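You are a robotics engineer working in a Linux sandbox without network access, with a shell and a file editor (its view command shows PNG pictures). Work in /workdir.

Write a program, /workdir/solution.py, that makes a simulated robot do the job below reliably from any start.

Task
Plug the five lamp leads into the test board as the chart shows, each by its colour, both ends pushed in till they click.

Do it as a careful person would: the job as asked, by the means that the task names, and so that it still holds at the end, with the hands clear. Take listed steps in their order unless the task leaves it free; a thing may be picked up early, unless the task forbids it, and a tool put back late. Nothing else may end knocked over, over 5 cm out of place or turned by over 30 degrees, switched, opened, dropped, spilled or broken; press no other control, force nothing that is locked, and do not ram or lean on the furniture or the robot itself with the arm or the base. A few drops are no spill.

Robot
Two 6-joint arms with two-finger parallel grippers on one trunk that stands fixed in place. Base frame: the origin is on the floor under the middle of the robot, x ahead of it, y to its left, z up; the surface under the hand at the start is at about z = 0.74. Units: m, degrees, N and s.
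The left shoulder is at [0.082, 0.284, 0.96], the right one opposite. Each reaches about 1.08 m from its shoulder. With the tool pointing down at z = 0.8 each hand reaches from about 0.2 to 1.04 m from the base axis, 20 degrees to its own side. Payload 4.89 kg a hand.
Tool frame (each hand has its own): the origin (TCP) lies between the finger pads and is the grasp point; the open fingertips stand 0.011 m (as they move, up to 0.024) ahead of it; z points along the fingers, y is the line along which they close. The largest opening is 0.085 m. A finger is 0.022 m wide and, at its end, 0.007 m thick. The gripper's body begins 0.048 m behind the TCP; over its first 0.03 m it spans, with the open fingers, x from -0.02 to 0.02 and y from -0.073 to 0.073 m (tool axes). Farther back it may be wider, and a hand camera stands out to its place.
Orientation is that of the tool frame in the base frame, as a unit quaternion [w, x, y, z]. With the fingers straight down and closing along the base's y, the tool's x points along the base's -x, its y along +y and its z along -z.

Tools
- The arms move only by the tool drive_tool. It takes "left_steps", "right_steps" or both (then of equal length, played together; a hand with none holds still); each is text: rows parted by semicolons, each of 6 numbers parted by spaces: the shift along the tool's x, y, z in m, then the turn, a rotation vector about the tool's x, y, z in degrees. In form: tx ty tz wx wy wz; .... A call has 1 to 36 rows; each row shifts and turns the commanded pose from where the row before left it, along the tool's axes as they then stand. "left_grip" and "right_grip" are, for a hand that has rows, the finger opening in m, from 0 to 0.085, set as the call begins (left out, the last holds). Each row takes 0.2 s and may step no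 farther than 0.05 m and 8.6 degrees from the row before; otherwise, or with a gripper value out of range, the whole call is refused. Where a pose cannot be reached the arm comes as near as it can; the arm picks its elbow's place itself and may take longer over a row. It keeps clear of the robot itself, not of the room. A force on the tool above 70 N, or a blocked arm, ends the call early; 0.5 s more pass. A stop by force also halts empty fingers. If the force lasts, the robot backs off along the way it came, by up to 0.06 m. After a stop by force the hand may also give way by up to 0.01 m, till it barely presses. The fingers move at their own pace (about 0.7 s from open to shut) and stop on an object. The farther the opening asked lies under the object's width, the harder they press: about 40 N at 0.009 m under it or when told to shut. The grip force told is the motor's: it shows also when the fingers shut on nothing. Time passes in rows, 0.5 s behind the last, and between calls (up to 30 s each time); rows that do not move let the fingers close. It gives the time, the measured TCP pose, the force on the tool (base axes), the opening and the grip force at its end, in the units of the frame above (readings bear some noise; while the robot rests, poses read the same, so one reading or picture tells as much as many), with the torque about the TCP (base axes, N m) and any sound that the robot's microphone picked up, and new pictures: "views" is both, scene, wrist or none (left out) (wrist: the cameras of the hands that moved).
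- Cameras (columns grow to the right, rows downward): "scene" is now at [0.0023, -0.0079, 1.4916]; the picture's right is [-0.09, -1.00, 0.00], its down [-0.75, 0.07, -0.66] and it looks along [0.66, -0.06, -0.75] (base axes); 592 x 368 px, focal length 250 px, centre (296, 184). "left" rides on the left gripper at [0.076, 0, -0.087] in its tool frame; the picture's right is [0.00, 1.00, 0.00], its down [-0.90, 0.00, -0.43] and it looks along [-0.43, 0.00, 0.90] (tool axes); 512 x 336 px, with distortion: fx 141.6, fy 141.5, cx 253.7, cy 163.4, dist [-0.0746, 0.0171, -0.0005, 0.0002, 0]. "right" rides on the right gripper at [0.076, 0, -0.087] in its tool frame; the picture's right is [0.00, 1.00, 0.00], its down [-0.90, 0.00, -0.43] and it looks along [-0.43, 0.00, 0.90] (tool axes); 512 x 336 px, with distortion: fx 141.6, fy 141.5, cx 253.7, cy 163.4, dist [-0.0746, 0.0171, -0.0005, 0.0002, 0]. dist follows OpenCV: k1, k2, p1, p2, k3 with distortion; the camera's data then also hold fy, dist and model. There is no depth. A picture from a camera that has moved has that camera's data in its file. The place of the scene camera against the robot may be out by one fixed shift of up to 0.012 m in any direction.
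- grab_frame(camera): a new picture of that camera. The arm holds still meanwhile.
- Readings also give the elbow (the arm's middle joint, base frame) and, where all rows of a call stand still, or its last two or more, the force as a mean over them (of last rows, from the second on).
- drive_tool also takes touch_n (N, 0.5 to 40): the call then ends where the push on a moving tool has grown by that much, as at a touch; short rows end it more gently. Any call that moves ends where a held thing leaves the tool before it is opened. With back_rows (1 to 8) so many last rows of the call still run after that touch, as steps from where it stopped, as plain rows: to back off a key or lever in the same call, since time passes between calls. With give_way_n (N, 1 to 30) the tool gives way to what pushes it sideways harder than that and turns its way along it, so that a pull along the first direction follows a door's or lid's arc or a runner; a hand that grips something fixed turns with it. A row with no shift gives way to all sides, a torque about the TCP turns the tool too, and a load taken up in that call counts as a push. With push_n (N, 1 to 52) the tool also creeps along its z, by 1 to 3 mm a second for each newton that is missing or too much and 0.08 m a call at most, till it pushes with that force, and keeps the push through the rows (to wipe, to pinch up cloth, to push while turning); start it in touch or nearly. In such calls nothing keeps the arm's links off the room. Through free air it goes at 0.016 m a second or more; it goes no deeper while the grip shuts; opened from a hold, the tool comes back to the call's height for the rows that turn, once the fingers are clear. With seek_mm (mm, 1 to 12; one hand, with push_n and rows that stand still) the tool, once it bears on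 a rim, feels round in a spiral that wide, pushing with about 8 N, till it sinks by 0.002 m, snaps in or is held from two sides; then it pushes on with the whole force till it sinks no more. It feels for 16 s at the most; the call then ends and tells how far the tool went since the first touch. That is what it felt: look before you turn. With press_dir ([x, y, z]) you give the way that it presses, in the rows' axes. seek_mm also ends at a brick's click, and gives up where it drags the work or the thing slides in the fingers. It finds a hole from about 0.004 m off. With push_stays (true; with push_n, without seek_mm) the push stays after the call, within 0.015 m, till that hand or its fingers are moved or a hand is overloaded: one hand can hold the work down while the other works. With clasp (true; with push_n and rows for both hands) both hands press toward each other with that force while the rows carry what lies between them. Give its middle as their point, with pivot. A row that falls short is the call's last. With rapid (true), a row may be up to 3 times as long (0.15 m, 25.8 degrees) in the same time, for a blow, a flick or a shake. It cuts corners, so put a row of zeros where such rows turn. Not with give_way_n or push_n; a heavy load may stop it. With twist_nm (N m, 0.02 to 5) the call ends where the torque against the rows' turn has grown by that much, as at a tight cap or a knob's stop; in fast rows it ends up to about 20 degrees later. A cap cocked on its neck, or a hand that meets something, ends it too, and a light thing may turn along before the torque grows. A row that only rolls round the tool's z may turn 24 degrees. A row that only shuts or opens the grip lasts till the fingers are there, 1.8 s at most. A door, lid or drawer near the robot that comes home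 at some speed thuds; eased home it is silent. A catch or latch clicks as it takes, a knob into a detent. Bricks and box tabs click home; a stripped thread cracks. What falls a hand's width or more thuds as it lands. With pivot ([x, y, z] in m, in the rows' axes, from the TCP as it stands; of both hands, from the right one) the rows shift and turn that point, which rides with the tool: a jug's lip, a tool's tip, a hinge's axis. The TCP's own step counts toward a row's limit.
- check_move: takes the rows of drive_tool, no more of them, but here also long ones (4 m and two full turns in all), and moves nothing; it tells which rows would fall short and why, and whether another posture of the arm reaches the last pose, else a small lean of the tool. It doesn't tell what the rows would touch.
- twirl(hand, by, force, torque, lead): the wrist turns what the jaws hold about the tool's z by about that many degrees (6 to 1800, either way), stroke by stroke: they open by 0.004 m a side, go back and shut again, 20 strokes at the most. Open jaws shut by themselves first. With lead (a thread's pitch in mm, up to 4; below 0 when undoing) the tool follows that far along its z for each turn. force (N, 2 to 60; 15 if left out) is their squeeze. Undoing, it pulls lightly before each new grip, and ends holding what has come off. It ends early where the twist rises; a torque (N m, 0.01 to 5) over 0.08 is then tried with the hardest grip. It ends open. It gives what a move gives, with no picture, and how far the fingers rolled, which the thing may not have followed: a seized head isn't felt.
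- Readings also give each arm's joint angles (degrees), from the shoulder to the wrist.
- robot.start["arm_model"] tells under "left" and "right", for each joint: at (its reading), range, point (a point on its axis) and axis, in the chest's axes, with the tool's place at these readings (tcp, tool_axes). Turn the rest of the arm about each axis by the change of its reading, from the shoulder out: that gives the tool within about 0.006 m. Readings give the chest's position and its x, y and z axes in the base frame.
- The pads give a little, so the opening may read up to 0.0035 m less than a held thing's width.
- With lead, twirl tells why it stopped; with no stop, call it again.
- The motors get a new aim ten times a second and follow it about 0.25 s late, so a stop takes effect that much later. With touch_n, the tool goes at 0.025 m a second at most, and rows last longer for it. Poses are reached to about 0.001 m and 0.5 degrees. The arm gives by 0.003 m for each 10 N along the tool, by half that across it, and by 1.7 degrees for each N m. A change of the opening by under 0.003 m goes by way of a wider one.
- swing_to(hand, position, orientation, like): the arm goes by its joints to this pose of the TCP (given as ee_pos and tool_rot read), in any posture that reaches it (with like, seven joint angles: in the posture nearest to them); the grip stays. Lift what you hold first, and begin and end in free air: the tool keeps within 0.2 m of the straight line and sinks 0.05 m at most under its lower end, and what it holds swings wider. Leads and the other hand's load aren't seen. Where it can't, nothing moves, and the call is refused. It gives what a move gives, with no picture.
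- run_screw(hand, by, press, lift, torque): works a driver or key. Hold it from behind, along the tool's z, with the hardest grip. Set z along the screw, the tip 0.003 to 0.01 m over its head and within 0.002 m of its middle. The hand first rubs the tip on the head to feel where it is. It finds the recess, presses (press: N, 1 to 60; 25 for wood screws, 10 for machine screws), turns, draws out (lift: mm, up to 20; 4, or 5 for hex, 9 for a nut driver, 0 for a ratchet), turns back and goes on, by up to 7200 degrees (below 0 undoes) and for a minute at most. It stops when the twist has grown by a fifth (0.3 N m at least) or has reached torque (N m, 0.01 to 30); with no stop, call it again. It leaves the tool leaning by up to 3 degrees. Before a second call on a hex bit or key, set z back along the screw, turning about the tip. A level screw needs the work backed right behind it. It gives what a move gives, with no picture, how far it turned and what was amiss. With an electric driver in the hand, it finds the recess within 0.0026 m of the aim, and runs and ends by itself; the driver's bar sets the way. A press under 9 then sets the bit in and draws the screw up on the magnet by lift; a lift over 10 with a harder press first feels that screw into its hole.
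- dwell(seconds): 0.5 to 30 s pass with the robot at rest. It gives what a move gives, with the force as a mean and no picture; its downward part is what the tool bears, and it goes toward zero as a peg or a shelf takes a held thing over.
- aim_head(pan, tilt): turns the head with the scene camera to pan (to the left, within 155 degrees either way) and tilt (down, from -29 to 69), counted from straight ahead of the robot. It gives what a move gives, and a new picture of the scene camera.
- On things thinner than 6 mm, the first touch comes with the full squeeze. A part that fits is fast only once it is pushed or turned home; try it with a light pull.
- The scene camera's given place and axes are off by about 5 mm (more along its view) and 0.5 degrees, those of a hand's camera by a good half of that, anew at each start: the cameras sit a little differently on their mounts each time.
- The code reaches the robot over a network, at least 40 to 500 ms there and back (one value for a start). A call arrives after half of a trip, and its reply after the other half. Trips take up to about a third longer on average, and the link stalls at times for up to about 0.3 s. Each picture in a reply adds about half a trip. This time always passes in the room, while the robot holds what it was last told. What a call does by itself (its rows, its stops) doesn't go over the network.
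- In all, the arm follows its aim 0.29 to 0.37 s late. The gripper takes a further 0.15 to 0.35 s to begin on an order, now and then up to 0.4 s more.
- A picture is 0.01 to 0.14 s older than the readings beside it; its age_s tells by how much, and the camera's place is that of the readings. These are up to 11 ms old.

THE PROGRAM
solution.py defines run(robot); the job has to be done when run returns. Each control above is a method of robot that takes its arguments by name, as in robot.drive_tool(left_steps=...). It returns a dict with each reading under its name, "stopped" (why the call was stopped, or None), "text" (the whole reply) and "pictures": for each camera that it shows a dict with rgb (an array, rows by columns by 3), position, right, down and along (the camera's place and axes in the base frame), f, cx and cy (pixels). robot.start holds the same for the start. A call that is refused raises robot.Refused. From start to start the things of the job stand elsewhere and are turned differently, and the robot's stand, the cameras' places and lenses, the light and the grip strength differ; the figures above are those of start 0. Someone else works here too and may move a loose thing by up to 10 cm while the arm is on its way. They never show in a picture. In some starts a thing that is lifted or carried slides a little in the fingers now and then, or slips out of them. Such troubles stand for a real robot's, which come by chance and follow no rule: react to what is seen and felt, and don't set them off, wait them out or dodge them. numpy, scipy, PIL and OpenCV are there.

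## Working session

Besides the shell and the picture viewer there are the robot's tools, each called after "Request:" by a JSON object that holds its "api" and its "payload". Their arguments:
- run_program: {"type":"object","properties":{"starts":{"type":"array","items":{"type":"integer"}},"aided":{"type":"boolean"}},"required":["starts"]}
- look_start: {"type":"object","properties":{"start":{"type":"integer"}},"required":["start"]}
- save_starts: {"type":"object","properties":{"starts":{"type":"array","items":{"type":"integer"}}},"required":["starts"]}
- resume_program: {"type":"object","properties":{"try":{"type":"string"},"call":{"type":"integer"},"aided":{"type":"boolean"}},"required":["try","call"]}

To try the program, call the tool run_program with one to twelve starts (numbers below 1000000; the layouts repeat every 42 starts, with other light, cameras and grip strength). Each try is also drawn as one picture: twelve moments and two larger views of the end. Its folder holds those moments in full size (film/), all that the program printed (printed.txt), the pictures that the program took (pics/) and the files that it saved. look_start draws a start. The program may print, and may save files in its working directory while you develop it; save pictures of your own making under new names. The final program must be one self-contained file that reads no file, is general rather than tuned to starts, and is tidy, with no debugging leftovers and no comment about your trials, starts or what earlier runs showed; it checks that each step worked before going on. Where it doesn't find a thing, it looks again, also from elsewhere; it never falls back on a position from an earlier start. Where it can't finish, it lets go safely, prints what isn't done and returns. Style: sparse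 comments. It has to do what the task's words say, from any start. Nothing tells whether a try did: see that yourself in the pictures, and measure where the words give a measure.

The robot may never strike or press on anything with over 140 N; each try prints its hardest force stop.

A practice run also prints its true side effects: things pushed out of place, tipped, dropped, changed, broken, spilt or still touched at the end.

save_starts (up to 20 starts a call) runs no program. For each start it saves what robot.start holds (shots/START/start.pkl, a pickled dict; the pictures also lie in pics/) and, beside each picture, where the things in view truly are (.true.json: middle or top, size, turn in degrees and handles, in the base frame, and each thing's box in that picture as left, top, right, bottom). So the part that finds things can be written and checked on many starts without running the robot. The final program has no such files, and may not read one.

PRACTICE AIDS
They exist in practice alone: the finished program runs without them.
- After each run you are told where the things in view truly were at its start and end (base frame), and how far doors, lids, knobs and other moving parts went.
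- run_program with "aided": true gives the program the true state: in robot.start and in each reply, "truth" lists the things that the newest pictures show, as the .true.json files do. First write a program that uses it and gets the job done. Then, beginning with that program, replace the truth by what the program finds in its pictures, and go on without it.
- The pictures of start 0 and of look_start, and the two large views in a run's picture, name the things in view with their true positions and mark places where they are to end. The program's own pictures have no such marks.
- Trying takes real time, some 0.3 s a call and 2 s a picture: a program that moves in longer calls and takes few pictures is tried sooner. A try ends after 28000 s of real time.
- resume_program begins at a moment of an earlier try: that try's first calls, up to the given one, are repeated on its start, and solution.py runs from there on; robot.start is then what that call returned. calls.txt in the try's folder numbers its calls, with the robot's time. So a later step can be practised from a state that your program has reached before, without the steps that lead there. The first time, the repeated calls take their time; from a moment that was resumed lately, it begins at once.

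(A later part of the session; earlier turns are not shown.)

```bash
                place, match = find_chart([view], np.r_[chart.p[:2], azimuth(chart.R[:, 0])] + grid(*[np.arange(-3, 4) * s for s in (0.006, 0.006, 1.5)]))
                self.columns = match > 0.4 and read_chart(view, chart_pose(place))
                if self.columns:
                    return
        self.columns = read_chart(self.survey(), self.room.chart)
        if not self.columns:
            raise Setback("the chart could not be read")

    def socket(self, key):
        """Where the middle of the plug is when it is pushed home."""
        return self.room.board @ [ROW[key[1]], COLUMNS[self.columns[key]], PLUG_HALF[key[1]][2]]

    def place(self, key, pose):
        room = self.room
        room.plugs[key] = pose
        if partner(key) in room.plugs:
            room.wires[key[0]] = cable_curve(pose, room.plugs[partner(key)], room.table)

    def spot(self, clues, key, centre, reach, lifts=(0.0,)):
        """The likeliest pose of the plug within reach of the centre, and each view's score."""
        seeds = plug_seeds(clues[0], key, self.room, centre, reach, lifts)
        if partner(key) in self.room.seated:
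            seeds = seeds[norm(seeds[:, :3] - self.socket(partner(key))) < 0.3]
        return fit_plug(clues, key, self.room, seeds, rounds=10)

    def find_leads(self):
        best = collections.defaultdict(lambda: LIKELY)
        for u, v in SURVEY_SPOTS:
            target = self.room.board @ [u, v, 0.01 - BOARD_HEIGHT]
            view = self.look_at(target, 0.21, -UP)
            clues = view and [Clues(view)]
            for key in KEYS if view else ():
                pose, scores = self.spot(clues, key, target, 0.24)
                if scores[0] > best[key]:
                    best[key] = scores[0]
                    self.place(key, pose)

    def measure(self, key, guess, reach, lifts=(0.0,)):
        """Looks at the plug from two sides; returns its pose and the clues, or None if it is not there."""
        across = unit(np.cross(UP, guess.R[:, 2] + 0.01 * X))
        across *= np.sign(across @ (self.room.board.p - guess.p))
        first = self.look_at(guess.p, 0.15, 0.3 * across - UP)
        if first is None:
            return None
        clues = [Clues(first)]
        pose, scores = self.spot(clues, key, guess.p, reach, lifts)
        if scores[0] < LIKELY:
            return None
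        for side in (-0.55, 0.5, 0.0):
            view = self.look_at(pose.p, 0.14, side * across - 0.6 * (side == 0) * level(pose.R[:, 2]) - UP, [c.view for c in clues[-2:]])
            if view is None:
                break
            clues.append(Clues(view))
            near = [c for c in clues if norm(pose.p - c.view.pose.p) < 0.22] or clues
            ray, row = unit(pose.p - clues[0].view.pose.p), plug_row(pose)
            seeds = [row + np.r_[s * ray, yaw, dip, 0] for s, yaw, dip in grid(np.arange(-0.06, 0.031, 0.003), (0, 180), (0, -25, 25))]
            seeds = np.r_[seeds, plug_seeds(clues[-1], key, self.room, pose.p, 0.03)]
            pose, scores = fit_plug(near, key, self.room, seeds)
            if len(near) > 1 and np.sort(scores)[-2] > LIKELY and np.sort(scores)[-2:].mean() > SURE:
                return pose, near
        return None

    def locate(self, key):
        """Finds the plug, looking farther afield if need be; returns the other cables that lie round it."""
        room = self.room
        guesses = [room.plugs[key]] if key in room.plugs else []
        found = guesses and self.measure(key, guesses[0], 0.2)
        if not found:
            near = room.plugs.get(key) or room.plugs.get(partner(key)) or room.board
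            spots = [room.board @ [u, v, 0.01 - BOARD_HEIGHT * (abs(u) > BOARD_HALF[0] or abs(v) > BOARD_HALF[1])] for u, v in SEARCH_SPOTS]
            if partner(key) in room.seated:
                spots = [spot for spot in spots if norm(spot - self.socket(partner(key))) < 0.38]
            for spot in sorted(spots, key=lambda spot: norm(spot - near.p)):
                view = self.look_at(spot, 0.2, -UP)
                pose, scores = self.spot([Clues(view)], key, spot, 0.2, (0.0, 0.04)) if view else (None, [0])
                found = scores[0] > LIKELY and self.measure(key, pose, 0.05, (0.0, 0.04))
                if found:
                    break
            else:
                raise Setback(f"the {key[0]} lead's {key[1]} plug was not found")
        pose, clues = found
        self.place(key, pose)
        for other in set(KEYS) - room.seated - {key}:
            there, scores = self.spot(clues, other, pose.p, 0.09)
            if scores.mean() > SURE:
                self.place(other, there)
            elif other in room.plugs and norm(room.plugs[other].p - pose.p) < 0.02:
                del room.plugs[other]
        if partner(key) not in room.seated:
            other = room.plugs.get(partner(key))
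            if other is None or not 0.2 < norm(other.p - pose.p) < 0.32:
                self.place(partner(key), lying(pose.p - 0.29 * unit(level(pose.R[:, 2])), azimuth(-pose.R[:, 2]), room.table))
        return stray_cables(clues, key, pose, room)

    def fit_in_view(self, arm, key, expected, spread, loose=1.0):
        """How the plug is shifted and turned from where it is expected, by the hand's own camera, and the match."""
        clues = Clues(arm.look())
        tool = arm.pose.R

        def poses(x):
            return expected.p + x[:, :3] @ tool.T, turn(tool[:, 1], x[:, 3]) @ expected.R

        def score(x):
            return clues.score(key, *poses(x)) - 0.02 * norm(x * (spread > 0) / (spread + 1e-9)) / loose

        seeds = np.r_[np.zeros((1, 4)), np.random.default_rng(0).normal(size=(1500, 4)) * spread]
        x, match = climb(score, seeds, 0.4 * spread, 10, climbers=8, tries=160)
        p, R = poses(x[None])
        return Pose(p[0], R[0]), match

    # -------- handling

    def take(self, plan):
        arm, key, grasp, room = plan.arm, plan.key, plan.grasp, self.room
        plug = room.plugs[key]
        at = plug @ grasp.taken
        arm.other.park()
        arm.travel(at.moved(0.045 * UP), grasp.opening)
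        seen, match = self.fit_in_view(arm, key, plug, np.array([0.003, 0.003, 0.003, 4.0]))
        sight = unit(plug.p - (arm.pose @ arm.mount).p)
        TRACE("hover", key, match, plug.local(seen.p))
        if match < 0.22 or norm(np.cross(seen.p - plug.p, sight)) > 0.003:
            raise Setback(f"the {key[0]} {key[1]} plug is not where it was")
        arm.approach(at, 0.016 * UP, touch_n=12)
        arm.go([], grip=0.0, rest=5)
        TRACE("gap", arm.gap, grasp.width)
        if abs(arm.gap - grasp.width) > 0.003:
            raise Setback(f"the grip on the {key[0]} {key[1]} plug is {arm.gap * 1000:.0f} mm wide")
        self.holding = plan
        arm.go([at.moved(0.045 * UP)], step=0.012)

    def check_hold(self, plan):
        if abs(plan.arm.gap - plan.grasp.width) > 0.004:
            self.holding = None
            raise Setback(f"the {plan.key[0]} {plan.key[1]} plug slipped out of the fingers")

    def carry(self, plan):
        arm, key, room = plan.arm, plan.key, self.room
        tied = partner(key) in room.seated
        for leg in plan.legs:
            try:
                arm.go(leg, step=0.025, spin=7, **({"touch_n": 9} if tied else {}))
            finally:
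                room.plugs[key] = arm.pose @ plan.grasp.held.inv()
            self.check_hold(plan)
        if not tied:
            room.plugs[partner(key)] = lying(plan.end.p + (TRAIL if plan.seat else 0.29) * heading(plan.trail), plan.trail, room.table)

    def let_go(self, arm, opening):
        arm.go([], grip=opening, rest=4)
        self.holding = None
        along = arm.aim.R[:, 2]
        ways = [[arm.aim.moved(shift)] for shift in (-0.06 * along, -0.05 * along + 0.02 * UP, -0.05 * level(along) + 0.03 * UP, 0.05 * UP)]
        inside = [key for key, pose in self.room.plugs.items() if norm(pose.p - arm.aim.p) < 0.03]
        arm.go(next((way for way in ways if arm.passable(arm.aim, way, opening, 0.0, inside)), ways[-1]), step=0.015)

    def push_home(self, plan):
        arm, key, grasp, seat = plan.arm, plan.key, plan.grasp, plan.seat
        for seek in (5, 9):
            expected = arm.pose @ grasp.held.inv()
            seen, match = self.fit_in_view(arm, key, expected, np.array([0.0025, 0, 0.0025, 7.0]), 0.7)
            TRACE("in hand", key, match, expected.local(seen.p), expected.gap(seen)[1])
            held = seen.inv() @ arm.pose if match > 0.25 else grasp.held
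            end = seat @ held
            _, space, clear = arm.check(*stack([end]), grasp.width, [key])
            if space[0] < 1 or clear[0] < -0.001:
                raise Setback(f"the {key[0]} {key[1]} plug has slid too far in the fingers")
            arm.approach(end.moved((NOSE[key[1]] + 0.004) * UP), 0.01 * UP, touch_n=12)
            self.check_hold(plan)
            down = [float(v) for v in end.R.T @ -UP]
            reply = arm.call(STILL, push_n=20, seek_mm=seek, press_dir=down)
            clicked, off = "heard" in reply and "snap" in reply["heard"], arm.pose.p - end.p
            TRACE("push", reply.get("heard"), off, reply["stopped"])
            if not clicked and off[2] < 0.005:
                reply = arm.call(STILL, push_n=35, seek_mm=1, press_dir=down)
                clicked = "snap" in (reply.get("heard") or "")
                TRACE("push again", reply.get("heard"), arm.pose.p - end.p, reply["stopped"])
            if clicked:
                self.room.seated.add(key)
                self.place(key, seat)
                return self.let_go(arm, grasp.width + 0.012)
            self.check_hold(plan)
            arm.go([arm.aim.moved(0.02 * UP), plan.end.moved(0.04 * UP)], step=0.008, rest=2)
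        raise Setback(f"the {key[0]} {key[1]} plug did not click in")

    def lay_down(self, plan):
        plan.arm.drive([plan.end], step=0.008, touch_n=5)
        self.place(plan.key, plan.arm.pose @ plan.grasp.held.inv())
        self.let_go(plan.arm, plan.grasp.width + 0.016)

    def advance(self, colour):
        """Plugs in one more end of the lead or, if none can be taken so, lays the lead out better."""
        self.survey()
        toll = lambda arm, grasp: 3 * arm.parked + 6 * self.failures[colour, arm.name, grasp.slant, grasp.camera]
        for key in [key for key in KEYS if key[0] == colour and key not in self.room.seated]:
            strays = self.locate(key)
            plan = None
            if key[1] == "flat" or partner(key) in self.room.seated:
                plan = plan_seating(self.arms, key, self.socket(key), strays, toll)
            plan = plan or plan_moving(self.arms, key, strays, toll)
            if plan:
                break
        else:
            raise Setback(f"no way to take the {colour} lead")
        TRACE("plan", plan)
        try:
            self.take(plan)
            self.carry(plan)
            self.push_home(plan) if plan.seat else self.lay_down(plan)
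        except Setback:
            self.failures[colour, plan.arm.name, plan.grasp.slant, plan.grasp.camera] += 1
            raise

    def free_hands(self):
        """Lays down what is held and draws the hands back."""
        plan = self.holding
        if plan and abs(plan.arm.gap - plan.grasp.width) < 0.004:
            arm = plan.arm
            self.room.plugs[plan.key] = arm.pose @ plan.grasp.held.inv()
            laying = first_workable(plan.key, layings(arm, plan.key, plan.grasp, 0.0), arm.aim.moved(-0.03 * UP))
            try:
                if laying:
                    self.carry(laying)
                    self.lay_down(laying)
            except Setback as setback:
                print(f"While laying the lead down, {setback}.")
            if self.holding:
                arm.drive([arm.aim.moved(UP * (self.room.table + 0.03 - arm.aim.p[2]))], step=0.01, touch_n=5)
        for arm in self.arms:
            if arm.aim.p[2] < self.room.table + 0.13 or arm.gap < 0.026:
                self.let_go(arm, max(arm.gap, min(arm.gap + 0.012, 0.04), 0.02))
        self.holding = None

    def inspect(self):
        """Looks at every plug in its socket; any that is not home counts as loose again."""
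        room = self.room
        views = []
        for wanted in ((0.7, 0, -1), (0, 0.7, -1), (0, -0.7, -1), (-0.25, 0, -1)):
            view = self.look_at(room.board.p + 0.02 * UP, 0.2, room.board.R @ wanted)
            views += [Clues(view)] if view else []
        for key in sorted(room.seated):
            seat = room.plugs[key]
            shifts = grid((-0.001, 0, 0.001), (-0.001, 0, 0.001), np.arange(-0.002, 0.0121, 0.001))
            scores = np.array([c.score(key, seat.p + shifts, np.tile(seat.R, (len(shifts), 1, 1))) for c in views])
            scores = np.sort(scores, 0)[-2:].mean(0)
            TRACE("inspect", key, scores.max(), shifts[scores.argmax()])
            if scores.max() < 0.15 or shifts[scores.argmax(), 2] > 0.0035:
                print(f"The {key[0]} {key[1]} plug is not home.")
                room.seated.discard(key)

    def next_colour(self):
        """Half-plugged leads come first, then those that have farthest to go across the board."""
        room = self.room

        def rank(colour):
            keys = [(colour, kind) for kind in PLUG_HALF]
            loose = [room.board.local(room.plugs[key].p)[1] for key in keys if key in room.plugs and key not in room.seated]
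            inward = np.sign(sum(loose)) * sum(COLUMNS[self.columns[key]] for key in keys)
            return self.failures[colour] // 3, -sum(key in room.seated for key in keys), inward

        return min({colour for colour, _ in set(KEYS) - room.seated}, key=rank, default=None)

    def work(self):
        self.find_board()
        self.survey()
        self.read_chart()
        self.find_leads()
        for _ in range(45):
            colour = self.next_colour()
            try:
                if colour:
                    self.advance(colour)
                else:
                    self.inspect()
                    if len(self.room.seated) == len(KEYS):
                        return
            except Setback as setback:
                print(f"Setback: {setback}.")
                self.failures[colour] += 1
                self.free_hands()


def run(robot):
    job = Job(robot)
    try:
        job.work()
    except Setback as setback:
        print(f"Giving up: {setback}.")
    try:
        job.free_hands()
        for arm in job.arms:
            arm.park()
    except Setback as setback:
        print(f"The hands could not be drawn back: {setback}.")
    missing = [f"{colour} {kind} plug" for colour, kind in KEYS if (colour, kind) not in job.room.seated]
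    print("Not plugged in: " + ", ".join(missing) + "." if missing else "All five leads are plugged in.")
E
python - <<'E'
s=open('parts/p0_geom.py').read().replace("import itertools\n","import collections\nimport itertools\n"); open('parts/p0_geom.py','w').write(s)
s=open('parts/p4_arm.py').read()
old=s[s.index("    def park("):]
new='''    @property
    def parked(self):
        return self.aim.gap(self.home)[0] < 0.01

    def park(self, grip=None):
        if not self.parked:
            self.travel(self.home, grip)


'''
s=s.replace(old,new).replace("        self.other = None\n","        self.home = Pose([0.42, 0.66 * SIDE[name], TABLE_Z + 0.36], DOWN)\n        self.other = None\n")
s=s.replace('''    def go(self''','''    def call(self, rows, **options):
        """A call in which the tool finds its own way."""
        reply = self.robot.drive_tool(**{self.name + "_steps": rows}, **options)
        self.readings.update(reply)
        self.aim = self.pose
        return reply

    def go(self''')
open('parts/p4_arm.py','w').write(s)
E
cat > dbg.py <<'E'
np.set_printoptions(precision=4,suppress=True,linewidth=200)
_run=run; _J=[None]; _t0=_time.time()
def TRACE(*a):
    j=_J[0]; r=j.robot
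    if a[0]=='plan':
        p=a[1]; g=p.grasp; P=j.room.plugs[p.key]; B=j.room.board
        t=r.truth.get(p.key[0]+{'holder':' holder plug','flat':' banded flat plug'}[p.key[1]])
        e=(P.local(np.array(t['centre']))-[0,0,NOSE[p.key[1]]/2])*1000 if t else np.zeros(3)
        r.tag='%s_%s'%p.key
        a=('PLAN',*p.key,'at',(P.p-B.p).round(3),plug_row(P)[3:].round(),'err',e.round(1),p.arm.name,'roll',g.roll,'slant',g.slant,'cam',g.camera,'c%.0f'%g.cost,'lean %.0f'%azimuth(-p.end.R[:,2]),'trail',p.trail,'SEAT' if p.seat else 'MOVE %s'%(p.end.p-B.p).round(2))
    a=[round(float(x),3) if isinstance(x,(float,np.floating)) else x[29:70] if isinstance(x,str) and x.startswith('stopped in') else x for x in a]
    print('[%d %.0f %.0f]'%(r._n,r._last['t'],_time.time()-_t0),*a,flush=True)
def _wrap(name,tag):
    f=getattr(Job,name)
    def g(self,*a,**k):
        old=self.robot.tag; self.robot.tag=tag(*a) if callable(tag) else tag
        try: return f(self,*a,**k)
        finally: self.robot.tag=old
    setattr(Job,name,g)
_wrap('find_board','cal'); _wrap('scene','scene'); _wrap('read_chart','chart'); _wrap('find_leads','survey'); _wrap('inspect','inspect'); _wrap('locate',lambda k:'locate_%s_%s'%k)
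_init=Job.__init__
def _i(self,robot): _init(self,robot); _J[0]=self
Job.__init__=_i
_fp=fit_plug
def fit_plug(clues,key,room,seeds,**k):
    P,s=_fp(clues,key,room,seeds,**k)
    if P is not None: open('fits.txt','a').write('%d %s %s n%d %s %s %s\n'%(_J[0].robot._n,_J[0].robot.tag,key,len(seeds),(P.p-room.board.p).round(4),plug_row(P)[3:].round(),s.round(2)))
    return P,s
_adv=Job.advance
def _a(self,c):
    r=self.room
    pickle.dump(dict(n=self.robot._n,board=(r.board.p,r.board.R),chart=(r.chart.p,r.chart.R),table=r.table,plugs={k:(v.p,v.R) for k,v in r.plugs.items()},seated=r.seated,wires=r.wires,columns=self.columns,shift=self.scene_shift,mounts=[(a.mount.p,a.mount.R) for a in self.arms]),open('state%03d.pkl'%self.robot._n,'wb'))
    return _adv(self,c)
Job.advance=_a
def run(robot):
    _run(Rec(robot)); print('real %.0f cpu %.0f'%(_time.time()-_t0,_time.process_time()))
E
cat > mk.sh <<'E'
cd /workdir/dev; cat parts/p*.py rec.py dbg.py > ../solution.py; python -c "import ast;ast.parse(open('/workdir/solution.py').read())"
E
sh mk.sh
cat > t16.py <<'E'
from pv import *
ims=[]
for d in ('008_start0','012_start20'):
    vs,room=calibrated(d)
    for v in [v for v in vs if v.hand=='scene'][::9][:2]:
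        G=Ground(v,room.board); ims.append(np.clip(G.map[::-1,::-1],0,1.5)*170)
        room.ground=G
        x,q=find_chart([v],grid(np.arange(0.1,0.33,0.014),np.arange(-0.22,0.221,0.011),np.arange(-25,26,5))+[*room.board.p[:2],0]); print(x,q,read_chart(v,chart_pose(x)))
        for j in (2,3,0): print([(round(c),w) for c,w in sorted(trails(room,('red','flat'),room.board@[-0.044,COLUMNS[j],0.012]))[:6]])
save(ims,3,sc=1.5)
E
python t16.py | sed 's/np.float64//g;s/np.int64//g'
```

```text
008_start0 [ 0.63   -0.0302  0.7799] 0.01 0.06502490246536752
[ 0.82923373  0.07446209 -3.38802128] 0.8272724600572107 None
[(4, (100.0)), (4, (110.0)), (5, (-100.0)), (5, (-90.0)), (6, (90.0)), (7, (-110.0))]
[(0, (-90.0)), (0, (-100.0)), (1, (-80.0)), (3, (-110.0)), (3, (-70.0)), (9, (-60.0))]
[(3, (100.0)), (3, (110.0)), (4, (90.0)), (5, (80.0)), (6, (70.0)), (10, (120.0))]
012_start20 [0.6799 0.0197 0.78  ] 0.01 0.0547697255420303
[ 0.89151039  0.0491633  -5.31238626] 0.7467465334089999 {('red', 'holder'): (0), ('yellow', 'holder'): (1), ('green', 'holder'): (2), ('blue', 'holder'): (3), ('black', 'holder'): (4), ('red', 'flat'): (2), ('yellow', 'flat'): (0), ('green', 'flat'): (1), ('blue', 'flat'): (4), ('black', 'flat'): (3)}
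[(2, (100.0)), (3, (90.0)), (3, (-100.0)), (3, (-90.0)), (4, (-110.0)), (4, (110.0))]
[(8, (-110.0)), (8, (-100.0)), (8, (-80.0)), (8, (-90.0)), (9, (-70.0)), (12, (-120.0))]
[(3, (100.0)), (4, (110.0)), (5, (90.0)), (6, (80.0)), (8, (70.0)), (12, (120.0))]
[ 0.89119132  0.04915336 -5.25116845] 0.734351966515603 {('red', 'holder'): (0), ('yellow', 'holder'): (1), ('green', 'holder'): (2), ('blue', 'holder'): (3), ('black', 'holder'): (4), ('red', 'flat'): (2), ('yellow', 'flat'): (0), ('green', 'flat'): (1), ('blue', 'flat'): (4), ('black', 'flat'): (3)}
[(3, (-100.0)), (4, (-90.0)), (4, (-110.0)), (6, (-80.0)), (11, (-120.0)), (12, (-70.0))]
[(3, (-90.0)), (3, (-100.0)), (4, (-80.0)), (6, (-110.0)), (8, (-70.0)), (13, (-60.0))]
[(17, (-120.0)), (19, (-110.0)), (28, (-100.0)), (29, (-130.0)), (30, (120.0)), (32, (40.0))]
```

View /workdir/dev/m.png

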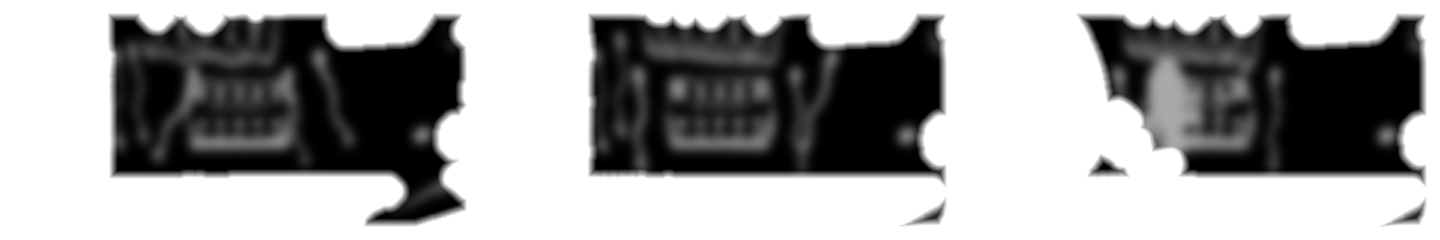

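```bash
cd /workdir; ls; ls dev dev/parts; wc -l dev/parts/*.py; ls runs
```

```text
dev
pics
runs
shots
solution.py
start0
dev:
008_start0.pk
008_start12.pk
a.txt
base.py
cam.py
dbg.py
e1.py
e2.py
e3.py
e4.py
e5.py
e6.py
e7.py
fake.py
kin0.py
lib.py
m.png
m1.py
m2.png
m2.py
m3.py
m4.py
mk.sh
mont.py
parts
pv.py
rec.py
show.py
stats.py
sv.py
t1.py
t10.py
t11.py
t12.py
t13.py
t14.py
t15.py
t16.py
t2.py
t3.py
t4.py
t5.py
t6.py
t7.py
t8.py
t9.py
x0.py

dev/parts:
p0_geom.py
p1_robot.py
p2_board.py
p3_plugs.py
p4_arm.py
p5_plan.py
p6_job.py
  115 dev/parts/p0_geom.py
  140 dev/parts/p1_robot.py
  185 dev/parts/p2_board.py
  205 dev/parts/p3_plugs.py
  251 dev/parts/p4_arm.py
  223 dev/parts/p5_plan.py
  392 dev/parts/p6_job.py
 1511 total
005_start0
006_start0
007_start0
008_start0
008_start12
008_start14
009_start0
010_start20
011_start20
012_start20
```

```bash
cd /workdir/dev; cat parts/p0_geom.py parts/p1_robot.py
```

```text
"""Plugs the five lamp leads into the test board as the chart shows."""
import collections
import itertools

import cv2
import numpy as np
from scipy import ndimage as ndi
from scipy.optimize import least_squares, linear_sum_assignment
from scipy.spatial.transform import Rotation

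X, Y, UP = np.eye(3)
DOWN = np.diag([-1.0, 1.0, -1.0])
HANDS = ("left", "right")
SIDE = {"left": 1.0, "right": -1.0}
COLOURS = ("red", "yellow", "green", "blue", "black")


# ---------------------------------------------------------------- geometry

def norm(v):
    return np.linalg.norm(v, axis=-1)


def unit(v):
    return v / np.maximum(norm(v), 1e-12)[..., None]


def turn(axis, degrees):
    return Rotation.from_rotvec(np.multiply.outer(np.radians(degrees), unit(np.asarray(axis, float)))).as_matrix()


def exp_rot(w):
    return Rotation.from_rotvec(w).as_matrix()


def log_rot(R):
    return Rotation.from_matrix(R).as_rotvec()


def frame(z, x):
    """Axes with the given z and with x as near as possible to the given x."""
    z = unit(np.asarray(z, float))
    x = unit(x - z * np.sum(x * z, -1)[..., None])
    return np.stack([x, np.cross(z, x), z + 0 * x], -1)


def heading(degrees):
    a = np.radians(degrees)
    return np.stack([np.cos(a), np.sin(a), 0 * a], -1)


def azimuth(v):
    return np.degrees(np.arctan2(v[..., 1], v[..., 0]))


def wrap(degrees):
    return (degrees + 180.0) % 360.0 - 180.0


def level(v):
    return v * [1.0, 1.0, 0.0]


def grid(*axes):
    return np.stack(np.meshgrid(*axes, indexing="ij"), -1).reshape(-1, len(axes))


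class Pose:
    def __init__(self, p, R):
        self.p, self.R = np.asarray(p, float), np.asarray(R, float)

    def __matmul__(self, other):
        if isinstance(other, Pose):
            return Pose(self.p + self.R @ other.p, self.R @ other.R)
        return np.asarray(other, float) @ self.R.T + self.p

    def inv(self):
        return Pose(-self.R.T @ self.p, self.R.T)

    def local(self, points):
        return (points - self.p) @ self.R

    def moved(self, shift):
        return Pose(self.p + shift, self.R)

    def nudged(self, v):
        return self @ Pose(v[:3], exp_rot(v[3:6]))

    def toward(self, other, share):
        return Pose(self.p + share * (other.p - self.p), self.R @ exp_rot(share * log_rot(self.R.T @ other.R)))

    def gap(self, other):
        return norm(other.p - self.p), np.degrees(norm(log_rot(self.R.T @ other.R)))


def box_distance(points, half):
    d = np.abs(points) - half
    return norm(np.maximum(d, 0)) + np.minimum(d.max(-1), 0)


def climb(score, seeds, spread, rounds, climbers=16, tries=256, shrink=0.78):
    """Annealed random search from the best seeds, dropping the weaker climbers on the way: best point and score."""
    rng = np.random.default_rng(0)
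    points, values = seeds, np.concatenate([score(seeds[i:i + 1000]) for i in range(0, len(seeds), 1000)])
    for i in range(rounds):
        order = np.argsort(-values)[:max(1, climbers >> max(0, i - 2))]
        steps = rng.normal(size=(len(order), max(12, tries // len(order)), len(spread)))
        steps *= rng.uniform(0.2, 1.2, steps.shape[:2] + (1,)) * (rng.random(steps.shape) < 0.7)
        steps[:, 0] = 0
        new = points[order, None] + steps * spread * shrink ** i
        scores = score(new.reshape(-1, len(spread))).reshape(len(order), -1)
        points, values = new[np.arange(len(order)), scores.argmax(1)], scores.max(1)
    return points[values.argmax()], values.max()


# ---------------------------------------------------------------- the robot's body

FINGER_HALF = 0.011
CAMERA_AT = np.array([0.076, 0.0, -0.087])
CAMERA_TILT = 25.5


def finger_reach(gap):
    return 0.0246 - 1.85 * gap ** 2 + 0.02 * min(gap, 0.085 - gap)


def hand_boxes(gap):
    """Boxes (low corner, high corner) in the tool frame that enclose the hand."""
    g, tip = gap / 2, finger_reach(gap)
    boxes = [((-0.02, -0.036, -0.10), (0.02, 0.036, -0.049)),
             ((-0.055, -0.018, -0.12), (-0.03, 0.018, -0.082)),
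             ((0.062, -0.018, -0.113), (0.093, 0.018, -0.092)),
             ((0.062, -0.018, -0.095), (0.084, 0.018, -0.081))]
    for x, y0, y1, z0, z1 in ((FINGER_HALF, g, g + 0.0075, tip - 0.038, tip),
                              (FINGER_HALF, g, g + 0.014, tip - 0.044, tip - 0.007),
                              (0.014, g - 0.001, g + 0.034, tip - 0.06, tip - 0.043),
                              (0.019, min(g, 0.012 + g / 3), 0.05 + g * 0.6, tip - 0.08, tip - 0.06),
                              (0.02, min(g, 0.012), 0.064 + g * 0.22, -0.08, tip - 0.08)):
        boxes += [((-x, y0, z0), (x, y1, z1)), ((-x, -y1, z0), (x, -y0, z1))]
    return np.array(boxes)


def box_corners(low, high):
    return grid(*zip(low, high))


class Kinematics:
    """Closed-form inverse kinematics of one arm, with its wrist the way round it starts."""

    def __init__(self, model, chest, side):
        points, axes = np.array(model["point"]) + chest, np.array(model["axis"])
        self.side, self.base, across = side, points[0], axes[1]
        self.upper = norm(np.cross(points[3] - points[1], across))
        self.fore = norm(np.cross(points[4] - points[3], across))
        self.offset = (points[5] - points[0]) @ across
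        self.link = (points[6] - points[5]) @ axes[5] * side
        self.hand = norm(np.array(model["tcp"]) + chest - points[5] - axes[5] * side * self.link)
        self.limits = np.array(model["range"])[[0, 1, 3, 4, 5, 6]]

    def solve(self, p, R):
        """Joint angles, how far they are from their limits, and balls (centres, radii) round the links."""
        z = R[..., 2]
        wrist = p - self.hand * z
        r = wrist - self.base
        swing = azimuth(r) - np.degrees(np.arcsin(np.clip(self.offset / norm(level(r)), -1, 1)))
        ahead = heading(swing)
        across = np.cross(UP, ahead)
        link = unit(np.cross(z, across))
        a, b = np.sum((r - self.link * link) * ahead, -1), (r - self.link * link)[..., 2]
        bend = np.arccos(np.clip((a * a + b * b - self.upper ** 2 - self.fore ** 2) / (2 * self.upper * self.fore), -1, 1))
        lean = np.arctan2(a, b) - np.arctan2(self.fore * np.sin(bend), self.upper + self.fore * np.cos(bend))
        pitch = np.degrees(lean + bend - np.arctan2(np.sum(link * ahead, -1), link[..., 2])) + 90
        middle = self.limits[3].mean()
        yaw = np.degrees(np.arccos(np.clip(-self.side * np.sum(z * across, -1), -1, 1)))
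        roll = self.side * np.degrees(np.arctan2(-np.sum(R[..., 1] * link, -1), -np.sum(R[..., 0] * link, -1)))
        joints = np.stack([-self.side * swing, np.degrees(lean), np.degrees(bend), wrap(pitch - middle) + middle, yaw, roll], -1)
        room = np.minimum(joints - self.limits[:, 0], self.limits[:, 1] - joints).min(-1)
        room = np.minimum(room, np.minimum(np.degrees(bend) - 14, np.minimum(yaw, 180 - yaw) - 22))
        elbow = self.base + self.upper * (np.sin(lean)[..., None] * ahead + np.cos(lean)[..., None] * UP)
        knee = wrist - self.link * link
        end = knee - self.offset * across
        balls = [(p - d * z, 0.041) for d in (0.13, 0.155, 0.18, 0.21)]
        balls += [(wrist, 0.047), (wrist - 0.022 * z, 0.044), (wrist - 0.05 * link, 0.043), (knee, 0.047),
                  (knee - 0.022 * link, 0.044), ((knee + end) / 2, 0.043), (end, 0.047), (end - 0.02 * self.side * -across, 0.044)]
        balls += [(end + s * (elbow - end), 0.045) for s in (0.15, 0.3, 0.5, 0.75)] + [(elbow, 0.065)]
        return joints, room, np.stack([c for c, _ in balls], -2), np.array([radius for _, radius in balls])

    def forward(self, joints):
        swing, lean, bend, pitch, yaw, roll = np.radians(joints)
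        ahead = heading(-self.side * np.degrees(swing))
        across = np.cross(UP, ahead)
        along = lambda angle: np.sin(angle) * ahead + np.cos(angle) * UP
        link = along(lean + bend - pitch + np.pi / 2)
        wrist = self.base + self.upper * along(lean) + self.fore * along(lean + bend) + self.offset * across + self.link * link
        z = np.sin(yaw) * np.cross(across, link) - self.side * np.cos(yaw) * across
        return Pose(wrist + self.hand * z, frame(z, self.side * np.sin(roll) * np.cross(z, link) - np.cos(roll) * link))

    def sweep(self, start, goal, straight=False):
        """Poses between two poses with all joints turning evenly, or only turned so and set on the straight line."""
        a, b = self.solve(*stack([start, goal]))[0]
        n = int(np.ceil(max(np.abs(b - a).max() / 7.5, start.gap(goal)[0] / 0.036, start.gap(goal)[1] / 7, 1)))
        poses = [self.forward(a + (b - a) * i / n) for i in range(1, n)] + [goal]
        return [Pose(p, pose.R) for p, pose in zip(np.linspace(start.p, goal.p, n + 1)[1:], poses)] if straight else poses


def camera_pose(picture):
    axes = np.array([picture["right"], picture["down"], picture["along"]], float).T
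    return Pose(picture["position"], Rotation.from_matrix(axes).as_matrix())


class View:
    """A picture with its camera."""

    def __init__(self, picture, pose, tool=None, gap=None):
        self.rgb, self.pose = np.asarray(picture["rgb"], np.float32), pose
        self.f = np.array([picture["f"], picture.get("fy", picture["f"])], float)
        self.c = np.array([picture["cx"], picture["cy"]], float) - 0.5
        self.dist = np.array(picture.get("dist", np.zeros(5)), float)
        self.tool, self.gap = tool, gap
        self.free = np.ones(self.rgb.shape[:2], np.float32)
        if tool is not None:
            self.mask_hand()

    def mask_hand(self):
        boxes = hand_boxes(self.gap)
        for low, high in [boxes[0], ((-0.04, -0.04, -0.2), (0.03, 0.04, -0.095)), *boxes[4:]]:
            points = grid(*(np.linspace(a, b, 4) for a, b in zip(low, high)))
            hull = cv2.convexHull(np.clip(self.project(self.tool @ points), -2000, 2000).astype(np.float32))
            cv2.fillConvexPoly(self.free, np.round(hull * 8).astype(np.int32), 0.0, shift=3)

    def project(self, points, pose=None):
        q = (pose or self.pose).local(points)
        xy = q[..., :2] / np.maximum(q[..., 2:], 1e-3)
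        x, y = xy[..., 0], xy[..., 1]
        r = np.minimum(x * x + y * y, 6.0)
        k1, k2, p1, p2, k3 = self.dist
        g = 1 + r * (k1 + r * (k2 + r * k3))
        bent = np.stack([x * g + 2 * p1 * x * y + p2 * (r + 2 * x * x), y * g + p1 * (r + 2 * y * y) + 2 * p2 * x * y], -1)
        return bent * self.f + self.c

    def rays(self, pixels):
        K = np.array([[self.f[0], 0, self.c[0]], [0, self.f[1], self.c[1]], [0, 0, 1]])
        xy = cv2.undistortPointsIter(np.asarray(pixels, float).reshape(-1, 1, 2), K, self.dist, None, None, (3, 30, 1e-8))[:, 0]
        return unit(np.c_[xy, np.ones(len(xy))] @ self.pose.R.T)

    def hits(self, pixels, z):
        rays = self.rays(pixels)
        return self.pose.p + rays * (z - self.pose.p[2]) / np.minimum(rays[:, 2:], -1e-3)

    def sample(self, image, points, smooth=cv2.INTER_LINEAR):
        """The image at where a 2-D array of points in the room is seen."""
        uv = self.project(points).astype(np.float32)
        return cv2.remap(image, uv[..., 0], uv[..., 1], smooth, borderValue=0)
```

```bash
cd /workdir/dev; cat parts/p2_board.py
```

```text
# ---------------------------------------------------------------- board and chart

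TABLE_Z = 0.74
BOARD_HALF = np.array([0.10, 0.16])
BOARD_HEIGHT = 0.04
ROW = {"holder": 0.06, "flat": -0.044}
COLUMNS = np.array([0.12, 0.06, 0.0, -0.06, -0.12])
SOCKETS = np.array([[ROW[kind], v, 0.0] for kind in ("holder", "flat") for v in COLUMNS])


def plane(pose, us, vs):
    u, v = np.meshgrid(us, vs, indexing="ij")
    return pose @ np.stack([u, v, 0 * u], -1)


def bezel(kind, u, v):
    """Signed distance from the outline of a socket's dark surround."""
    if kind == "holder":
        return np.hypot(u, v) - 0.015
    return np.maximum(np.abs(u) - 0.01, np.abs(v) - 0.015)


def board_print(u, v):
    """How dark the board's top is expected to be, from 0 to 1."""
    dark = 0.0
    for column in COLUMNS:
        w = v - column
        for kind in ROW:
            dark = np.maximum(dark, bezel(kind, u - ROW[kind], w) < 0)
        dark = np.maximum(dark, 0.6 * ((np.abs(u + 0.080) < 0.013) & (np.abs(w) < 0.007)))
        dark = np.maximum(dark, 0.6 * ((np.abs(u - 0.031) < 0.008) & (np.abs(w) < 0.018)))
    return np.maximum(dark, 0.3 * ((np.abs(u - 0.002) < 0.005) & (np.abs(v) < 0.095)))


def find_board(view):
    """Rough pose of the board's top, and how well it matches."""
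    res = 0.004
    xs, ys = np.arange(0.25, 1.2, res), np.arange(-0.6, 0.6, res)
    grey = view.sample(view.rgb.mean(2), plane(Pose([0, 0, TABLE_Z + BOARD_HEIGHT], np.eye(3)), xs, ys))
    du, dv = np.meshgrid(np.arange(-28, 29) * res, np.arange(-42, 43) * res, indexing="ij")
    best = (-1.0, None)
    for yaw in np.arange(-40, 40.1, 1.5):
        c, s = np.cos(np.radians(yaw)), np.sin(np.radians(yaw))
        model = cv2.GaussianBlur(1 - board_print(c * du + s * dv, c * dv - s * du).astype(np.float32), (0, 0), 1.0)
        match = cv2.matchTemplate(grey, model, cv2.TM_CCOEFF_NORMED)
        i, j = np.unravel_index(np.argmax(match), match.shape)
        if match[i, j] > best[0]:
            best = (match[i, j], Pose([xs[i + 28], ys[j + 42], TABLE_Z + BOARD_HEIGHT], turn(UP, yaw)))
    return best[1], best[0]


def see_sockets(view, board, reach):
    """Pixels of the sockets that the view shows in full, by socket number."""
    res, half = 0.0005, 38
    n = half + int(reach / res)
    steps = np.arange(-n, n + 1) * res
    u, v = np.meshgrid(steps[n - half:n + half + 1], steps[n - half:n + half + 1], indexing="ij")
    grey, found = view.rgb.mean(2), {}
    for k, centre in enumerate(SOCKETS):
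        edge = bezel("holder" if k < 5 else "flat", u, v)
        at = Pose(board @ centre, board.R)
        points = plane(at, steps, steps)
        model = np.tanh(edge / 0.001).astype(np.float32)
        ring = ((edge > -0.004) & (edge < 0.0035)).astype(np.float32)
        match = np.nan_to_num(cv2.matchTemplate(view.sample(grey, points, cv2.INTER_CUBIC), model, cv2.TM_CCOEFF_NORMED, mask=ring),
                              nan=0, posinf=0, neginf=0)
        i, j = np.unravel_index(np.argmax(match), match.shape)
        if match[i, j] < 0.85 or min(i, j) == 0 or max(i, j) == len(match) - 1:
            continue
        if view.sample(view.free, points[i:i + 2 * half, j:j + 2 * half]).min() < 0.5:
            continue
        peak = [0.5 * (m[0] - m[2]) / (m[0] - 2 * m[1] + m[2]) for m in (match[i - 1:i + 2, j], match[i, j - 1:j + 2])]
        found[k] = view.project(at @ [(i + peak[0] + half - n) * res, (j + peak[1] + half - n) * res, 0])
    return found


def calibrate(views, mounts, board):
    """Fits the board's pose and the hand cameras' mounts to the sockets seen in views[hand]; tells the miss in pixels."""
    x = np.r_[board.p, azimuth(board.R[:, 0]), np.zeros(12)]
    unpack = lambda x: (Pose(x[:3], turn(UP, x[3])), {"left": mounts["left"].nudged(x[4:10]), "right": mounts["right"].nudged(x[10:])})
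    for reach in (0.022, 0.008, 0.003):
        seen, (board, fitted) = [], unpack(x)
        for hand in HANDS:
            for view in views[hand]:
                view.pose = view.tool @ fitted[hand]
                found = see_sockets(view, board, reach)
                if found:
                    seen.append((hand, view, SOCKETS[list(found)], np.array(list(found.values()))))

        def errors(x):
            board, fitted = unpack(x)
            misses = [(view.project(board @ points, view.tool @ fitted[hand]) - pixels).ravel() for hand, view, points, pixels in seen]
            return np.concatenate(misses + [x[4:] * np.tile([20, 20, 20, 10, 10, 10], 2)])

        fit = least_squares(errors, x, loss="soft_l1", f_scale=0.3, x_scale="jac")
        x = fit.x
    enough = all(sum(len(points) > 3 for name, _, points, _ in seen if name == hand) >= 3 for hand in HANDS)
    return *unpack(x), np.median(np.abs(fit.fun)) if enough else np.inf


CHART_SIZE = np.array([0.297, 0.42])
CHART_LEAN = 28.0
CHART_COLUMNS = 0.0745 * np.array([2.0, 1.0, 0.0, -1.0, -2.0])
CHART_ROW = {"holder": 0.205, "flat": 0.091}


def chart_pose(x):
    """The sheet's frame: origin in the middle of its foot, x up the sheet, y to the left."""
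    return Pose([x[0], x[1], TABLE_Z], turn(UP, x[2]) @ turn(Y, CHART_LEAN - 90))


def chart_print(u, v):
    dark = 0.3 * ((np.abs(u - 0.018) < 0.005) | (np.abs(u - 0.274) < 0.007)) * (np.abs(v) < 0.18)
    dark = np.maximum(dark, 0.15 * (np.abs(u - 0.15) < 0.035) * (np.abs(v) < 0.15))
    for column in CHART_COLUMNS:
        w = np.abs(v - column)
        dark = np.maximum(dark, np.hypot(u - CHART_ROW["holder"], w) < 0.0155)
        for row, height, width, ink in ((0.236, 0.009, 0.023, 0.55), (CHART_ROW["flat"], 0.004, 0.017, 0.8), (0.055, 0.015, 0.008, 0.6)):
            dark = np.maximum(dark, ink * ((np.abs(u - row) < height) & (w < width)))
    return dark


def find_chart(views, seeds):
    """The chart's place (x, y, turn) and how well it matches."""
    u, v = np.meshgrid(np.arange(0.002, 0.295, 0.002), np.arange(-0.2, 0.201, 0.002), indexing="ij")
    model = ndi.gaussian_filter(chart_print(u, v), 2.0)[3::6, 4::6].ravel()
    sheet = np.stack([u, v, 0 * u], -1)[3::6, 4::6].reshape(-1, 3) @ turn(Y, CHART_LEAN - 90).T
    blurs = [0.003 * view.f[0] / norm(chart_pose(seeds.mean(0)).p - view.pose.p) for view in views]
    inks = [-cv2.GaussianBlur(view.rgb.min(2), (0, 0), blur) for view, blur in zip(views, blurs)]

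    def score(xs):
        points = sheet @ turn(UP, -xs[:, 2]) + np.c_[xs[:, :2], np.full(len(xs), TABLE_Z)][:, None]
        total = 0
        for view, ink in zip(views, inks):
            a, w = view.sample(ink, points), view.sample(view.free, points) + 1e-6
            a, b = [k - (k * w).sum(1, keepdims=True) / w.sum(1, keepdims=True) for k in (a, model)]
            total += (a * b * w).sum(1) / np.sqrt((a * a * w).sum(1) * (b * b * w).sum(1) + 1e-9) * np.sqrt(w.mean(1))
        return total / len(views)

    return climb(score, seeds, np.array([0.008, 0.008, 3.0]), 10, tries=160)


def read_chart(view, chart):
    """For each colour, the column of its round socket and of its flat port; None if the picture leaves doubt."""
    clues, columns = Clues(view), {}
    for kind, half in (("holder", 0.008), ("flat", 0.0025)):
        fit = np.zeros((5, 5))
        for j, column in enumerate(CHART_COLUMNS):
            points = plane(chart, CHART_ROW[kind] + np.arange(-0.012, 0.0121, 0.001), column + np.arange(-0.009, 0.0091, 0.003))
            for i, colour in enumerate(COLOURS):
                rows = view.sample(clues.paint[colour] * view.free, points).mean(1)
                fit[i, j] = ndi.uniform_filter1d(rows, int(2 * half / 0.001), mode="constant").max()
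        fit[COLOURS.index("black")] *= 1 - np.delete(fit, COLOURS.index("black"), 0).max(0)
        chosen = linear_sum_assignment(-fit)
        if fit[chosen].min() < 0.3:
            return None
        columns.update({(colour, kind): j for colour, j in zip(COLOURS, chosen[1])})
    return columns


class Ground:
    """Where the table is bare, from a picture with the arms out of the way."""

    STEP = 0.005

    def __init__(self, view, board):
        self.origin = board @ Pose([-0.4, -0.8, -BOARD_HEIGHT], np.eye(3))
        us, vs = np.arange(0, 0.8, self.STEP), np.arange(0, 1.6, self.STEP)
        points = plane(self.origin, us, vs)
        rgb, (u, v, _) = view.sample(view.rgb, points) + 1, board.local(points).transpose(2, 0, 1)
        grey = rgb.mean(2)
        tint = cv2.GaussianBlur(rgb / grey[..., None], (0, 0), 0.8)
        sample = (np.abs(u + BOARD_HALF[0] + 0.05) < 0.025) & (np.abs(v) < BOARD_HALF[1])
        like = (norm(tint - np.median(tint[sample], 0)) < 0.09) & (np.abs(np.log(grey / np.median(grey[sample]))) < 0.5)
        labels = ndi.label(ndi.binary_opening(ndi.binary_closing(like, iterations=3), iterations=3))[0]
        table = ndi.binary_fill_holes((labels == np.bincount(labels[sample]).argmax()) | (np.abs(u) < 0.15) & (np.abs(v) < 0.2))
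        bare = like & (np.abs(np.log(grey / ndi.median_filter(grey, 13))) < 0.15)
        edge = np.clip(1 - ndi.distance_transform_edt(table) * self.STEP / 0.06, 0, 1)
        self.map = ndi.gaussian_filter(1.0 - bare, 0.018 / self.STEP) + 3 * edge

    def clutter(self, points):
        """0 on open table, about 0.2 among cables, over 1 near the table's edge."""
        return ndi.map_coordinates(self.map, np.moveaxis(self.origin.local(points)[..., :2], -1, 0) / self.STEP, order=1, cval=4.0)
```

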